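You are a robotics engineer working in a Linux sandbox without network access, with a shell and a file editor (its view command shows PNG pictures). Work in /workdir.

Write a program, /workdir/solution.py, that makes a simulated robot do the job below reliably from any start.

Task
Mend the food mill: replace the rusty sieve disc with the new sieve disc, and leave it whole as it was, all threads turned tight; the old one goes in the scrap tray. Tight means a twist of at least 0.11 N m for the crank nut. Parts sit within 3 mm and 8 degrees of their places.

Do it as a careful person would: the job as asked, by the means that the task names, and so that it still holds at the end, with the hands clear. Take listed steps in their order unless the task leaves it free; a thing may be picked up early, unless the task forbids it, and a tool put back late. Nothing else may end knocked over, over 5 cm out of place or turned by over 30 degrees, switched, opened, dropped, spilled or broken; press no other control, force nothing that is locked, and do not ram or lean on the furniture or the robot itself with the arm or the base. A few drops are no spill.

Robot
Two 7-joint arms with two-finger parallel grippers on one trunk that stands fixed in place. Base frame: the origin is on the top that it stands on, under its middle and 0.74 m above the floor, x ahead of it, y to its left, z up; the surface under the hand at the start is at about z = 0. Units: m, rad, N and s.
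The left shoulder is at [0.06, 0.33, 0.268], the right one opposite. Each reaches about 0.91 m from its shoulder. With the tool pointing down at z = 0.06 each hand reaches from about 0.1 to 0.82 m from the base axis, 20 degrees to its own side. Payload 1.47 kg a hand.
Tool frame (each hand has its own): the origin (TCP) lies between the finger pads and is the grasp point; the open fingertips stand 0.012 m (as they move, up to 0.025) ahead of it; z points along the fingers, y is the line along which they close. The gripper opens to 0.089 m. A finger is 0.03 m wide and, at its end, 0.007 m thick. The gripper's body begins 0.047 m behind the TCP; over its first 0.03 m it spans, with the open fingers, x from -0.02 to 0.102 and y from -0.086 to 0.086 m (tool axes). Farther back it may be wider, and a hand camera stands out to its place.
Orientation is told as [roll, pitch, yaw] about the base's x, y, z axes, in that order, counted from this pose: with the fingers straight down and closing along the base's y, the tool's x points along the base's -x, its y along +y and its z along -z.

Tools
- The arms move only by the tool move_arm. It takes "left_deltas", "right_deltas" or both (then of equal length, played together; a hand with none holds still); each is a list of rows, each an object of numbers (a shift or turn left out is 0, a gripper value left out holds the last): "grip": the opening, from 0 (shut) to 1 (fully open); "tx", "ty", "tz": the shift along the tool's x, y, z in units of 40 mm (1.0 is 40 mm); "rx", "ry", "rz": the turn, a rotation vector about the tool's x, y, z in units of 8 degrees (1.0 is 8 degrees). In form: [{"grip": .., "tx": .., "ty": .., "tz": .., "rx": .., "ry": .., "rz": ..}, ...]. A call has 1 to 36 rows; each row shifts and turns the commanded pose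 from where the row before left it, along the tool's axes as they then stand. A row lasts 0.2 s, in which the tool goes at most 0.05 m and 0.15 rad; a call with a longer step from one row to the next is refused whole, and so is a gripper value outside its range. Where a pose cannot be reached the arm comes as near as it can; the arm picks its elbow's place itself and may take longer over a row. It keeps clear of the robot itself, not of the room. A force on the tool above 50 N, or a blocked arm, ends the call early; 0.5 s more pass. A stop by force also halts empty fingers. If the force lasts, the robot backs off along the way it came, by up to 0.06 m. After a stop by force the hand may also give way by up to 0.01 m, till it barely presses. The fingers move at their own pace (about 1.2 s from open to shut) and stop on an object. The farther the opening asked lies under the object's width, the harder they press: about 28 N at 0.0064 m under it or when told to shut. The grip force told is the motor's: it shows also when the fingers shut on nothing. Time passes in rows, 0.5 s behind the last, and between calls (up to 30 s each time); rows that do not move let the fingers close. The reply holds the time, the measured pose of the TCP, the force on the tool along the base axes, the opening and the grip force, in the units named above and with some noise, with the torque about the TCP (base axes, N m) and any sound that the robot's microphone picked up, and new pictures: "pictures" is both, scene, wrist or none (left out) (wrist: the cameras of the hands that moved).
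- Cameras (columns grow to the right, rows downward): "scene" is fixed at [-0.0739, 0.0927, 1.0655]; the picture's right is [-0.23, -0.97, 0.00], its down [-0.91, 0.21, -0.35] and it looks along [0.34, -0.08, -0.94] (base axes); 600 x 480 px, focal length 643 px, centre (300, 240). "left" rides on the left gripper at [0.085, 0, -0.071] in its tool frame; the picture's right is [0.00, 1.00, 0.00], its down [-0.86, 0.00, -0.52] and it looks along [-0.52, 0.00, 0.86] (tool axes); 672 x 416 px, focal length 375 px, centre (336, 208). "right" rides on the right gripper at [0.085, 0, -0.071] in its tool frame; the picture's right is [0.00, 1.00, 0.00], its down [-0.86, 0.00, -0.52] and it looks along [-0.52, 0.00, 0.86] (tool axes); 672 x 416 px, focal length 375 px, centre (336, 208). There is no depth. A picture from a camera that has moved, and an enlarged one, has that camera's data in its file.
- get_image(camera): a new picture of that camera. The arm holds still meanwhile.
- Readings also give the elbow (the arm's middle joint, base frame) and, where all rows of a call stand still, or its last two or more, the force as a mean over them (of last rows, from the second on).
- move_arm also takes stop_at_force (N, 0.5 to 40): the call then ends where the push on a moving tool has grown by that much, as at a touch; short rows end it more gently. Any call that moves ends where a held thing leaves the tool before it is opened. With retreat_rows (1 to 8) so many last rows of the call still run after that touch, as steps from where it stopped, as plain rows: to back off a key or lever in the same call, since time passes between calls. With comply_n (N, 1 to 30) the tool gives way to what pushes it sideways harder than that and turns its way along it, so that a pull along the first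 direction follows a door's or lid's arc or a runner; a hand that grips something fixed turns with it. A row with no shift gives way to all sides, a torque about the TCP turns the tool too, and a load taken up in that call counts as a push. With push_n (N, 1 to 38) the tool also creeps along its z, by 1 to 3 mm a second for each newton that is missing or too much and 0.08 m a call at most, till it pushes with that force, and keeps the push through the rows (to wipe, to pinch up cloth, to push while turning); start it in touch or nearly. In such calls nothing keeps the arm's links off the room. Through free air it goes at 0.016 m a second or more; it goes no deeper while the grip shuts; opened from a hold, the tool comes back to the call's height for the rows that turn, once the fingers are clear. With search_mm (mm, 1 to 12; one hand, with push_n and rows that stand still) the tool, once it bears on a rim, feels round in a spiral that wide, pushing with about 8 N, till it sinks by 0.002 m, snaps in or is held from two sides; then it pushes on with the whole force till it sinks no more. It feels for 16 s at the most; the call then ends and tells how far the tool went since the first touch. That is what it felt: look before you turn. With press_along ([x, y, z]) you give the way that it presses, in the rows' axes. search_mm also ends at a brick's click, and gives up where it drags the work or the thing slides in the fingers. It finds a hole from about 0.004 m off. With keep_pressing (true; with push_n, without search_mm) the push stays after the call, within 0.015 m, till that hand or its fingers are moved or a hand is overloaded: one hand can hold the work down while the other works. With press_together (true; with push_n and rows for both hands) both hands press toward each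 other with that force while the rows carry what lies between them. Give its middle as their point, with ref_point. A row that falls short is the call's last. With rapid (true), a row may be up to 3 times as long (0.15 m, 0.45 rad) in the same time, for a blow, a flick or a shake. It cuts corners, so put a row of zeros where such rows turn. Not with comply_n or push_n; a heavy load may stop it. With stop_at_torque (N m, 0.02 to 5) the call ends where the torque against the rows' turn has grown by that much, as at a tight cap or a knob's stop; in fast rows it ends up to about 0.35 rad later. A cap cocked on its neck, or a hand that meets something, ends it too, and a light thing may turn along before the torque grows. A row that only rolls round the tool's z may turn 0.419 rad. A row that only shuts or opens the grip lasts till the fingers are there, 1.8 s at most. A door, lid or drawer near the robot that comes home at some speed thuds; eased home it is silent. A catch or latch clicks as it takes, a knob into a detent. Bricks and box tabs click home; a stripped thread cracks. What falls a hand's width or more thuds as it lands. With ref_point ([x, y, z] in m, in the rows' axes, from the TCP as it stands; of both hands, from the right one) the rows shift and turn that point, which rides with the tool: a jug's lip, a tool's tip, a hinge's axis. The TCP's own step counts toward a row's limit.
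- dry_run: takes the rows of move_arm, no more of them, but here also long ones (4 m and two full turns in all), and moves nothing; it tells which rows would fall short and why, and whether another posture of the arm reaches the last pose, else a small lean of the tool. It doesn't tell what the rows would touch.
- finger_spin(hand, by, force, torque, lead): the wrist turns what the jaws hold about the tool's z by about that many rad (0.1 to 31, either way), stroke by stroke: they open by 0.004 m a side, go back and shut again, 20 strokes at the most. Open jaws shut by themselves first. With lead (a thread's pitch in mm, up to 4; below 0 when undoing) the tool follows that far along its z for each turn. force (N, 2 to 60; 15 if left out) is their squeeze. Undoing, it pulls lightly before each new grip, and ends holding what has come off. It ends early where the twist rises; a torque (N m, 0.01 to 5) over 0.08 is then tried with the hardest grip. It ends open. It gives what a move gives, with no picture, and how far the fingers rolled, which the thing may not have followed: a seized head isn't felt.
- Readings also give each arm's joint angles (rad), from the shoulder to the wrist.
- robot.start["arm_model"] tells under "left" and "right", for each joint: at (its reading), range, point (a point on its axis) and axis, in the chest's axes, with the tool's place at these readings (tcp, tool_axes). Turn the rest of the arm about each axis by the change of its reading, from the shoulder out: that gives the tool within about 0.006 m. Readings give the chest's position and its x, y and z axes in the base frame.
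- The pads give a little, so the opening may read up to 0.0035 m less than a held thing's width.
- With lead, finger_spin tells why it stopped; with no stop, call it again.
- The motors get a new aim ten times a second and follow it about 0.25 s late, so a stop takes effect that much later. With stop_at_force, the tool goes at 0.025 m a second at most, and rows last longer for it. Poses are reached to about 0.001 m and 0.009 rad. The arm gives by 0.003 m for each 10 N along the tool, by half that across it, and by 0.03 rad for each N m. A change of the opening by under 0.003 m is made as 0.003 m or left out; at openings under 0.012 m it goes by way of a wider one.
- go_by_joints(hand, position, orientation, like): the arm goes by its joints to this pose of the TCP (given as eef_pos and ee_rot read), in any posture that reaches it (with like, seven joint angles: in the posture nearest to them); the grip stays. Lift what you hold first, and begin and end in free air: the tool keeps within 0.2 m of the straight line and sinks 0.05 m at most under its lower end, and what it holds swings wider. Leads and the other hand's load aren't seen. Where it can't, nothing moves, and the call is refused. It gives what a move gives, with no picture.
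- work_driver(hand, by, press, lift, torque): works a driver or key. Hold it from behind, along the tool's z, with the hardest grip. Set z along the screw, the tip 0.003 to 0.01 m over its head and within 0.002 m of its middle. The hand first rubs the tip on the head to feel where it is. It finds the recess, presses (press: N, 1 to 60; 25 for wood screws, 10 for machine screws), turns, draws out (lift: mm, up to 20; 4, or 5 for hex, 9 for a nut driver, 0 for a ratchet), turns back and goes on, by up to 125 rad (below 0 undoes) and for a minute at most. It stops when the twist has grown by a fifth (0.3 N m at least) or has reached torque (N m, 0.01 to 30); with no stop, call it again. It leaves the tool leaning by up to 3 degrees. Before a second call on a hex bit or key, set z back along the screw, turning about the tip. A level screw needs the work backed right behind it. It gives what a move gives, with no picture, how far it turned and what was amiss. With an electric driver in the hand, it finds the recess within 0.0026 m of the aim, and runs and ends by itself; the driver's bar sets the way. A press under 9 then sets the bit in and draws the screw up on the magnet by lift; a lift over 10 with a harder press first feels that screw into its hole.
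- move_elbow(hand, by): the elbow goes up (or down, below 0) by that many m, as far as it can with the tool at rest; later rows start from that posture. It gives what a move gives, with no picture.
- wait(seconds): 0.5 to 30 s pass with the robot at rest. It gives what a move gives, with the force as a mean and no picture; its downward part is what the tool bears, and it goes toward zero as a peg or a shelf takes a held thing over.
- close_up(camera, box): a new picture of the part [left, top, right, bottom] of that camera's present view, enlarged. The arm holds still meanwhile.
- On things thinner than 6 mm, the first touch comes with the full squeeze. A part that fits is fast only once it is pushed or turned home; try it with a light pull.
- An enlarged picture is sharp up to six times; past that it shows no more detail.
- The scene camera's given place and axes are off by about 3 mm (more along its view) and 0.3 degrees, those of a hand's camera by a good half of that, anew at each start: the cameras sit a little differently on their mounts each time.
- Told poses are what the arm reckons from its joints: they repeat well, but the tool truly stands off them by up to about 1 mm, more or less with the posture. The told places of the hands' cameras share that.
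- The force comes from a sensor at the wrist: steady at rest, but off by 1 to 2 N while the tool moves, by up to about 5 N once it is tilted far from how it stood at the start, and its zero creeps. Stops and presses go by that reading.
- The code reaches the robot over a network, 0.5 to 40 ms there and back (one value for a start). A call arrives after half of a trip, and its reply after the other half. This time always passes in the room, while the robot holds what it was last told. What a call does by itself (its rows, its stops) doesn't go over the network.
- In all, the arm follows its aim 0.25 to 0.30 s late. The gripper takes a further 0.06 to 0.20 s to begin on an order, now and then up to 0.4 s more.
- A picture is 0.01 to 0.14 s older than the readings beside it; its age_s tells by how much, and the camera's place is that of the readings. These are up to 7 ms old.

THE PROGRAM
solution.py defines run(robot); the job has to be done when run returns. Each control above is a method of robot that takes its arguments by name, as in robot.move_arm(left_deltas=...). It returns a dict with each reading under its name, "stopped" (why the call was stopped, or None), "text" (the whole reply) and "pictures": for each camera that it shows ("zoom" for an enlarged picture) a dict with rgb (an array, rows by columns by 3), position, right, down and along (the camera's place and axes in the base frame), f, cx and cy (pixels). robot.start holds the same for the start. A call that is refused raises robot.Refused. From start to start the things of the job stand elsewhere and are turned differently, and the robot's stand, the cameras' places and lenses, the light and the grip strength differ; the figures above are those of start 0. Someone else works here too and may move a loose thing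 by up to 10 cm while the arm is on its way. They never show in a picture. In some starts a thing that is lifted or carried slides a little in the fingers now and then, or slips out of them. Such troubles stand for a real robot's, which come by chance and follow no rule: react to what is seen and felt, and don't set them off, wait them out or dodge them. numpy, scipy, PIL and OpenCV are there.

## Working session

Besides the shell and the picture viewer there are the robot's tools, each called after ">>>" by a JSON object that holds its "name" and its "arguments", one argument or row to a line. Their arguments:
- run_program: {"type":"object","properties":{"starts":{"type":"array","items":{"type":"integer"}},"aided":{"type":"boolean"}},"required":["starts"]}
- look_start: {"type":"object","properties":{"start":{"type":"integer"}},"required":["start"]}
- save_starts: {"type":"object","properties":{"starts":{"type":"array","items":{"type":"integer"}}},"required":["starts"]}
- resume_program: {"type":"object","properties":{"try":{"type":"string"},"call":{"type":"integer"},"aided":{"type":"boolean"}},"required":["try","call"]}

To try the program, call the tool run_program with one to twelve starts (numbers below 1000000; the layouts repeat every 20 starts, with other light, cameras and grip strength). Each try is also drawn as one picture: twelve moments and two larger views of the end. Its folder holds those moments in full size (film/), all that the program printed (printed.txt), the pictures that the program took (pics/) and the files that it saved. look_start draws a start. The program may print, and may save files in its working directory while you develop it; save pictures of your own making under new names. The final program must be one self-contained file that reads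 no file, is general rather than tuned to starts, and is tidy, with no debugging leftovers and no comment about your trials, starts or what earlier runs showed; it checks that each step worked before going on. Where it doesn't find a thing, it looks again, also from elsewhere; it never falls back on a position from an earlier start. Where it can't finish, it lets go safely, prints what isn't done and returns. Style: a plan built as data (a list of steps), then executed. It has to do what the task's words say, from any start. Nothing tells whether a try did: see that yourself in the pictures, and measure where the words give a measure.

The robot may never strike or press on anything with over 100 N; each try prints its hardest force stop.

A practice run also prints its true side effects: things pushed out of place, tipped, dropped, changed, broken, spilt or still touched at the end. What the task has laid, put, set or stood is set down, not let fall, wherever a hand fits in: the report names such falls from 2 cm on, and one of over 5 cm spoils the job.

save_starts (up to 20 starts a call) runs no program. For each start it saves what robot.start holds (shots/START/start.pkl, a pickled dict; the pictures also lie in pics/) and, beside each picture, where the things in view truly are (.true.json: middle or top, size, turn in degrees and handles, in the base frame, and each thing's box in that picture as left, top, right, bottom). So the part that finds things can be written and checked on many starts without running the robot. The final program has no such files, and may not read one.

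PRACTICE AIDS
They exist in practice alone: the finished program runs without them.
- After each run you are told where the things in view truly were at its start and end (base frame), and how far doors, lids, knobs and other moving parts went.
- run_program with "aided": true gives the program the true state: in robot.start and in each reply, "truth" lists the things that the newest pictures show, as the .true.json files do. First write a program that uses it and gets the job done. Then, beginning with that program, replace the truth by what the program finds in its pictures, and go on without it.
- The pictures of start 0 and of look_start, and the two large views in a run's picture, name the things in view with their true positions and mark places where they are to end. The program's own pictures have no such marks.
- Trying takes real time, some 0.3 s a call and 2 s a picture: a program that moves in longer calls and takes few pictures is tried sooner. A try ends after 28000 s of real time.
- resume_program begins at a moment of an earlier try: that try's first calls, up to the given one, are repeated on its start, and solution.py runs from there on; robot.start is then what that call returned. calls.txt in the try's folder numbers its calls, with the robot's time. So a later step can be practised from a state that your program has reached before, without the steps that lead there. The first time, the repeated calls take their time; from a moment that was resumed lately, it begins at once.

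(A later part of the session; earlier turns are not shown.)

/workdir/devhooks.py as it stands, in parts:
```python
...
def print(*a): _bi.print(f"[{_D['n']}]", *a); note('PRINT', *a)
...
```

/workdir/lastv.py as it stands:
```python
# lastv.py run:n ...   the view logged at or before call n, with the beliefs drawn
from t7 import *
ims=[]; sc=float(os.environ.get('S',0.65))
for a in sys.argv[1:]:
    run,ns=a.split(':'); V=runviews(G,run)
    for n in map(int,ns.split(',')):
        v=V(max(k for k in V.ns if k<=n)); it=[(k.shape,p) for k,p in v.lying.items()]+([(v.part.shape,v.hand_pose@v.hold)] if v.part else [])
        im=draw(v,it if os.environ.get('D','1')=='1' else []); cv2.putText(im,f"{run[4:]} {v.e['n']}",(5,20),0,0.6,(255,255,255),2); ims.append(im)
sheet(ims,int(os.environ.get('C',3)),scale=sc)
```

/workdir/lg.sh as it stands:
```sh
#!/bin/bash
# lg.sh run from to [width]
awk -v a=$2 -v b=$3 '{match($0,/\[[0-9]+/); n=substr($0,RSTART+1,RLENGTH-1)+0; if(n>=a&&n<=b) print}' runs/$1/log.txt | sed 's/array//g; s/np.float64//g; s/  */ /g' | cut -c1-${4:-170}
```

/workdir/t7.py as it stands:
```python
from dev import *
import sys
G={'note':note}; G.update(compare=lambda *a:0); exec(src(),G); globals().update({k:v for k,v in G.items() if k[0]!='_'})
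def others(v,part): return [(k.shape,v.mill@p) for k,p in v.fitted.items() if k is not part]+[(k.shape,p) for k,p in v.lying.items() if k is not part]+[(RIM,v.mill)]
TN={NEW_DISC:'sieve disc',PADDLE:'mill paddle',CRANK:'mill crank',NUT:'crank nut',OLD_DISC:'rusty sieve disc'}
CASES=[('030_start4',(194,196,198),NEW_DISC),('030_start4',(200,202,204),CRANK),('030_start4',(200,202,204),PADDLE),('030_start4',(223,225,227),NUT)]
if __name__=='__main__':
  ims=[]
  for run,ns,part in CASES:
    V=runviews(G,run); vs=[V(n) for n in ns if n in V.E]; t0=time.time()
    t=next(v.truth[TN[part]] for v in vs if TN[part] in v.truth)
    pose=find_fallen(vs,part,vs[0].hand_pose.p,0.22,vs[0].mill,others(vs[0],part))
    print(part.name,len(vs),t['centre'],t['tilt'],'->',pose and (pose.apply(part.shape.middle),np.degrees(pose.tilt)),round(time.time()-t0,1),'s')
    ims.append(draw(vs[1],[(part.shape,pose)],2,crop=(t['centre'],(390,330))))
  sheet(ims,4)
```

View /workdir/a.png

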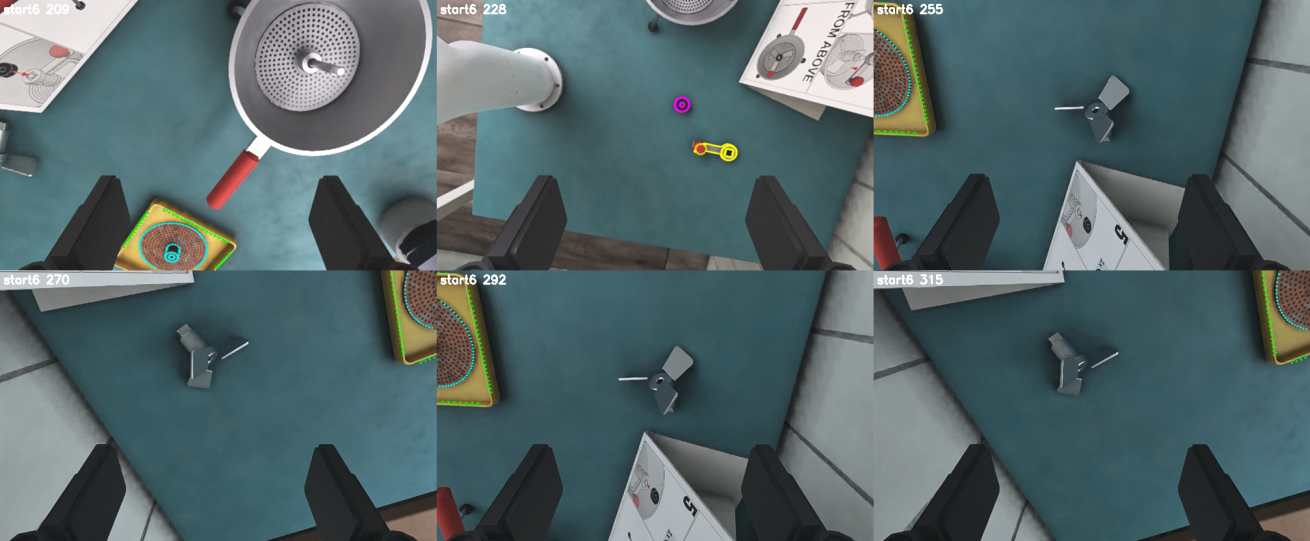

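```bash
cd /workdir; python3 - <<'E'
import json,glob
for s in range(20):
    for f in sorted(glob.glob(f'shots/{s}/pics/*.true.json')):
        d=json.load(open(f)); d=d if isinstance(d,list) else d.get('things',d)
        t=[t for t in d if t['name']=='leaflet']
        if t: print(s,{k:v for k,v in t[0].items() if k not in('name','box')}); break
E
F='truth food\|handle\|rim \|anchors\| dry \|near paddle\|none \|ground\|mount'; ./lg.sh 036_start6 100 203 125 | grep "spot"; ./lg.sh 036_start8 98 222 125 | grep -v "$F" | grep -v "standing\|truth"
```

```text
0 {'centre': [0.572, -0.148, 0.133], 'size': [0.42, 0.193, 0.265], 'yaw': -88.0, 'tilt': 0, 'foot_top_z': [0.0, 0.265]}
1 {'centre': [0.601, 0.019, 0.133], 'size': [0.42, 0.193, 0.265], 'yaw': -109.0, 'tilt': 0, 'foot_top_z': [0.0, 0.265]}
2 {'centre': [0.592, -0.04, 0.133], 'size': [0.42, 0.193, 0.265], 'yaw': -96.0, 'tilt': 0, 'foot_top_z': [0.0, 0.265]}
3 {'centre': [0.608, -0.1, 0.133], 'size': [0.42, 0.193, 0.265], 'yaw': -75.0, 'tilt': 0, 'foot_top_z': [0.0, 0.265]}
4 {'centre': [0.592, -0.022, 0.133], 'size': [0.42, 0.193, 0.265], 'yaw': -105.0, 'tilt': 0, 'foot_top_z': [0.0, 0.265]}
5 {'centre': [0.668, -0.004, 0.133], 'size': [0.42, 0.193, 0.265], 'yaw': -89.0, 'tilt': 0, 'foot_top_z': [0.0, 0.265]}
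6 {'centre': [0.621, -0.071, 0.133], 'size': [0.42, 0.193, 0.265], 'yaw': -104.0, 'tilt': 0, 'foot_top_z': [0.0, 0.265]}
7 {'centre': [0.652, -0.005, 0.133], 'size': [0.42, 0.193, 0.265], 'yaw': -95.0, 'tilt': 0, 'foot_top_z': [0.0, 0.265]}
8 {'centre': [0.647, -0.24, 0.133], 'size': [0.42, 0.193, 0.265], 'yaw': -89.0, 'tilt': 0, 'foot_top_z': [0.0, 0.265]}
9 {'centre': [0.585, 0.006, 0.133], 'size': [0.42, 0.193, 0.265], 'yaw': -99.0, 'tilt': 0, 'foot_top_z': [0.0, 0.265]}
10 {'centre': [0.615, 0.063, 0.133], 'size': [0.42, 0.193, 0.265], 'yaw': -97.0, 'tilt': 0, 'foot_top_z': [0.0, 0.265]}
11 {'centre': [0.646, 0.01, 0.133], 'size': [0.42, 0.193, 0.265], 'yaw': -81.0, 'tilt': 0, 'foot_top_z': [0.0, 0.265]}
12 {'centre': [0.649, 0.078, 0.133], 'size': [0.42, 0.193, 0.265], 'yaw': -97.0, 'tilt': 0, 'foot_top_z': [0.0, 0.265]}
13 {'centre': [0.56, 0.083, 0.133], 'size': [0.42, 0.193, 0.265], 'yaw': -101.0, 'tilt': 0, 'foot_top_z': [0.0, 0.265]}
14 {'centre': [0.569, -0.094, 0.133], 'size': [0.42, 0.193, 0.265], 'yaw': -78.0, 'tilt': 0, 'foot_top_z': [0.0, 0.265]}
15 {'centre': [0.65, -0.02, 0.133], 'size': [0.42, 0.193, 0.265], 'yaw': -96.0, 'tilt': 0, 'foot_top_z': [0.0, 0.265]}
16 {'centre': [0.621, -0.137, 0.133], 'size': [0.42, 0.193, 0.265], 'yaw': -92.0, 'tilt': 0, 'foot_top_z': [0.0, 0.265]}
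17 {'centre': [0.549, 0.059, 0.133], 'size': [0.42, 0.193, 0.265], 'yaw': -98.0, 'tilt': 0, 'foot_top_z': [0.0, 0.265]}
18 {'centre': [0.653, 0.132, 0.133], 'size': [0.42, 0.193, 0.265], 'yaw': -93.0, 'tilt': 0, 'foot_top_z': [0.0, 0.265]}
19 {'centre': [0.535, -0.016, 0.133], 'size': [0.42, 0.193, 0.265], 'yaw': -88.0, 'tilt': 0, 'foot_top_z': [0.0, 0.265]}
 [119 228s] spot [0.45 0.09 0. ] 0.4
 [98 190s] chosen right 0.1104 35 0 [ 0.2121 -0.0396 0.0285] [ 0.57 -0.4951 0. ] 2.7409
 [98 190s] PRINT FORCED DROP crank 0.76
 [99 193s] PRINT SOUND thud
 [100 194s] PRINT lift the crank off and lay it aside: the crank slipped out of the fingers
 [107 207s] fallen crank [((0.61), ([0.193, 0.016, 0.017]), 79), ((0.58), ([0.193, 0.016, 0.017]), 78), ((0.57), ([0.189, 0.0
 [113 221s] fallen crank [((0.63), ([0.193, 0.016, 0.017]), 78), ((0.63), ([0.193, 0.016, 0.018]), 78), ((0.62), ([0.193, 0.0
 [124 260s] chosen right 1.2919 88 0 [ 0.2427 -0.035 0.0367] [-5.8 42.1 0. ] 0.7694
 [129 278s] PRINT lift the crank off and lay it aside: the hand met something on its way down to the crank
 [138 297s] fallen crank [((0.65), ([0.193, 0.016, 0.018]), 79), ((0.63), ([0.193, 0.016, 0.017]), 78), ((0.63), ([0.193, 0.0
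 [140 311s] chosen right 1.4642 79 1 [0.2013 0.0276 0.0394] [24.1 -5.1 0. ] 4.1459
 [147 332s] STOP move_arm stopped in row 4 (right hand): the held thing left the tool; the commanded pose is now the measured
 [147 332s] PRINT lift the crank off and lay it aside: the crank slipped out of the fingers
 [156 350s] fallen crank [((0.62), ([0.191, 0.008, 0.017]), 90), ((0.59), ([0.19 , 0.007, 0.018]), 96), ((0.58), ([0.19 , 0.0
 [158 363s] chosen right 2.0852 52 2 [ 0.2424 -0.0465 0.0394] [10.6 29.8 -0. ] 0.5908
 [163 380s] PRINT lift the crank off and lay it aside: the hand met something on its way down to the crank
 [172 399s] fallen crank [((0.63), ([0.19 , 0.008, 0.018]), 95), ((0.61), ([0.19 , 0.007, 0.018]), 95), ((0.61), ([0.19 , 0.0
 [174 412s] chosen right 2.395 39 1 [ 0.2433 -0.0383 0.0353] [-9.5 22.6 0. ] 0.6588
 [182 441s] spot [ 0.24 -0.6 0. ] 0.7578
 [183 441s] chosen right 1.0088 385 0 [ 0.2206 -0.5707 0.041 ] [ -0.1 -44.1 0. ] 1.5004
 [188 454s] held crank 0.5509 [-26.3 65.3 -18.3] [-67.9 12.5 -0. ] 0.0733 | 0.5979 [-27.7 63.2 -16.5] [-64.3 18.2 -0. ] 6.258
 [188 454s] held crank 0.5509 [-26.3 65.3 -18.3] [-67.9 12.5 -0. ] 0.0733 | 0.5979 [-27.7 63.2 -16.5] [-64.3 18.2 -0. ] 6.258
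 [189 454s] chosen right 1.0359 385 0 [ 0.2067 -0.5874 0.0405] [ -0.2 -41.5 0. ] 0.83
 [197 475s] contact True 0.0017 27.3227
 [208 495s] fallen crank [((0.83), ([ 0.271, -0.602, 0.001]), 2), ((0.83), ([ 0.271, -0.602, 0.001]), 2), ((0.82), ([ 0.271, 
 [208 495s] ===== lift the crank off and lay it aside
 [208 495s] ===== lift the paddle out and lay it aside
 [209 495s] chosen right 0.0004 42 0 [ 0.3817 -0.1951 0.1 ] [0. 0. 0.] 5.0677
 [218 517s] spot [ 0.4 -0.54 0. ] 0.37
 [219 517s] chosen right 0.0014 35 0 [ 0.4001 -0.5404 0.0617] [ 0.2865 0.1146 -0. ] 4.7992
 [219 517s] PRINT FORCED DROP paddle 0.98
 [220 520s] PRINT SOUND thud
 [221 521s] PRINT lift the paddle out and lay it aside: the paddle slipped out of the fingers
```

```bash
cd /workdir; python3 lastv.py 036_start8:106,135,156,170,187,206 036_start9:340,420,478
```

```text
(no output)
```

View /workdir/a.png

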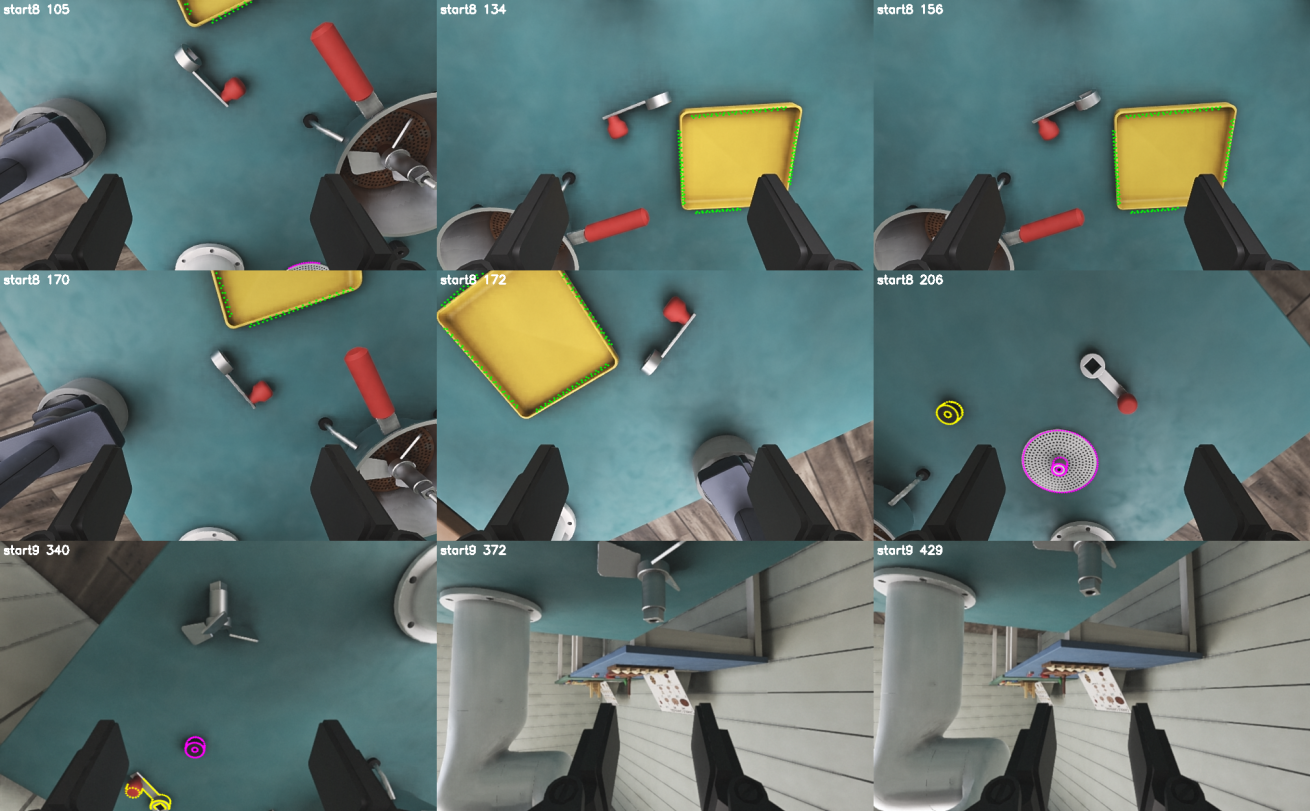

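```bash
cd /workdir; F='truth\|handle\|rim \|anchors\| dry \|near paddle\|none \|ground\|mount\|====='; ./lg.sh 036_start9 75 150 118 | grep -v "$F"; echo; ./lg.sh 036_start9 331 525 118 | grep -v "$F"; grep " dry " runs/036_start9/log.txt | sed 's/.*dry//' | cut -c1-200 | sed 's/[0-9.]\+/N/g' | sort | uniq -c | sort -rn | head -5
```

```text
 [75 154s] PRINT undo the crank nut and lay it aside: the crank nut slipped out of the fingers
 [83 167s] near crank 0.6904 [313.1 -67.4 99.4] -82.3041 [ 1.2 21.6 0. ] 1
 [83 167s] fallen crank nut [((0.46), ([ 0.234, -0.231, 0.019]), 179), ((0.46), ([ 0.234, -0.231, 0.019]), 178), ((0.4
 [89 182s] near crank 0.7411 [312.7 -68. 99.5] -81.1978 [ 0.2 21. -0. ] 1
 [89 182s] fallen crank nut [((0.63), ([ 0.234, -0.231, 0.019]), 179), ((0.62), ([ 0.234, -0.231, 0.019]), 178), ((0.6
 [100 217s] chosen right 3.9764 234 0 [ 0.2369 -0.2367 0.0326] [ -1. -35.6 -0. ] 4.7363
 [108 242s] spot [ 0.36 -0.38 0. ] 0.314
 [109 242s] chosen right 3.1442 490 0 [ 0.3403 -0.3929 0.0265] [-0.2 61.7 0. ] 2.3444
 [115 255s] held crank nut 0.6713 [ -0.1 0.6 -15.6] [ 0.8 -145.7 0. ] -0.1384 | 0.6557 [ -1.5 0.4 -13.9] [ 0.4 -144.5 
 [116 255s] chosen right 3.0837 490 0 [ 0.3409 -0.3918 0.0261] [-0.1 63.1 -0. ] 2.3488
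 [118 262s] contact True -0.0016 82.6852
 [129 284s] fallen crank nut [((0.34), ([ 0.354, -0.381, 0.014]), 91), ((0.33), ([ 0.354, -0.381, 0.014]), 90), ((0.23
 [131 290s] chosen right 0.7255 161 0 [ 0.3701 -0.369 0.0324] [ -3.5 -30.7 -0. ] 2.2921
 [139 316s] spot [ 0.36 -0.38 0. ] 0.314
 [140 316s] chosen right 0.2187 490 0 [ 0.3438 -0.3905 0.0269] [ 0. 60.2 0. ] 2.355
 [145 325s] PRINT undo the crank nut and lay it aside: the right hand fell short of [ 0.344 -0.391 0.117]
 [146 327s] spot [ 0.45 -0.39 0. ] 0.3484
 [147 327s] chosen right 0.1787 490 0 [ 0.4315 -0.3955 0.0269] [ 0. 60.2 0. ] 2.6781

 [331 703s] PRINT put the paddle back: the paddle slipped out of the fingers
 [338 722s] fallen paddle [((0.63), ([ 0.299, -0.49 , 0.038]), 114), ((0.6), ([ 0.301, -0.49 , 0.038]), 113), ((0.6), 
 [344 744s] fallen paddle [((0.52), ([ 0.299, -0.49 , 0.038]), 114), ((0.51), ([ 0.299, -0.49 , 0.038]), 114), ((0.4),
 [345 744s] chosen right 2.3366 39 0 [ 0.2563 -0.5237 0.0373] [22.6 53.4 -0. ] 1.5202
 [353 771s] spot [ 0.29 -0.48 0. ] 0.753
 [354 771s] chosen right 0.3345 455 0 [ 0.3097 -0.4703 0.0571] [ -0.2 -55.2 -0. ] 2.1659
 [360 782s] held paddle 0.4121 [-32. -0.3 -45.2] [ 31.1 -51.1 0. ] -6.0485 | 0.4135 [-32. -0.4 -45.2] [ 31.1 -51. 0. ]
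 [360 782s] held paddle 0.4121 [-32. -0.3 -45.2] [ 31.1 -51.1 0. ] -6.0485 | 0.4135 [-32. -0.4 -45.2] [ 31.1 -51. 0. ]
 [361 782s] chosen right 0.3473 455 0 [ 0.3097 -0.4703 0.0571] [ -0.2 -55.2 -0. ] 2.1659
 [363 791s] contact True -0.0013 4.5194
 [372 799s] fallen paddle [((0.58), ([ 0.293, -0.48 , 0.001]), 1), ((0.33), ([ 0.285, -0.479, -0.003]), 6), ((0.29), (
 [422 799s] PRINT put the paddle back: there is no way to take the paddle
 [429 808s] fallen paddle [((0.56), ([ 0.292, -0.48 , 0.001]), 0), ((0.32), ([ 0.245, -0.705, 0.048]), 92), ((0.29), (
 [479 808s] PRINT put the paddle back: there is no way to take the paddle
 [490 839s] fallen paddle [((0.73), ([ 0.29 , -0.481, -0. ]), 0), ((0.72), ([ 0.29 , -0.481, 0.001]), 1), ((0.66), ([ 
 [491 839s] chosen right 0.0302 126 0 [ 0.2901 -0.4806 0.064 ] [0. 0. 0.] 1.5606
 [495 849s] standing paddle [(0.71, ([ 0.29 , -0.481, 0. ]), 1.0)]
 [503 863s] held paddle 0.5779 [ 0. 0.4 -64. ] [0.0931 0.2513 0. ] -0.564 | 0.581 [ -0.1 0.4 -63.8] [ 0.1342 0.1083 -0
 [505 868s] enter [ 0.3133 -0.0694 0.169 ] [ 0.3133 -0.0695 0.1 ]
 [508 875s] down -0.0004 [0.5, 0.9, 3.5]
 [512 878s] chosen right 0.0205 6 0 [ 0.5884 -0.3448 0.028 ] [ 0. 0. -0.] 1.7728
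 [516 888s] standing crank [(0.82, ([ 0.588, -0.346, 0. ]), 1.0)]
 [520 894s] near crank 0.8706 [ 587.8 -345.7 0. ] -102.3979 [0. 0. 0.] 1
 [524 902s] held crank 0.6741 [ -0.3 0.7 -27.8] [-0.2033 0.6267 0. ] 0.8358 | 0.7044 [ 2. 0.6 -30.1] [-0.2071 0.2674 -
     28  right hand would fall short: row N, N, N, N, N (row N: joint N, N at its end (N is at the shoulder); short by N m and N rad; another posture of the arm reaches the last pose)
     25  right hand would fall short: row N, N, N, N, N, N (row N: joint N, N at its end (N is at the shoulder); short by N m and N rad; another posture of the arm reaches the last pose)
     25  right hand would fall short: row N, N, N, N (row N: joint N, N at its end (N is at the shoulder); short by N m and N rad; another posture of the arm reaches the last pose)
     10  right hand would fall short: row N, N, N, N, N, N, N (row N: joint N, N at its end (N is at the shoulder); short by N m and N rad; another posture of the arm reaches the last pose)
      6  right hand would fall short: row N, N, N, N, N, N, N, N (row N: joint N, N at its end (N is at the shoulder); short by N m and N rad; another posture of the arm reaches the last pose)
```

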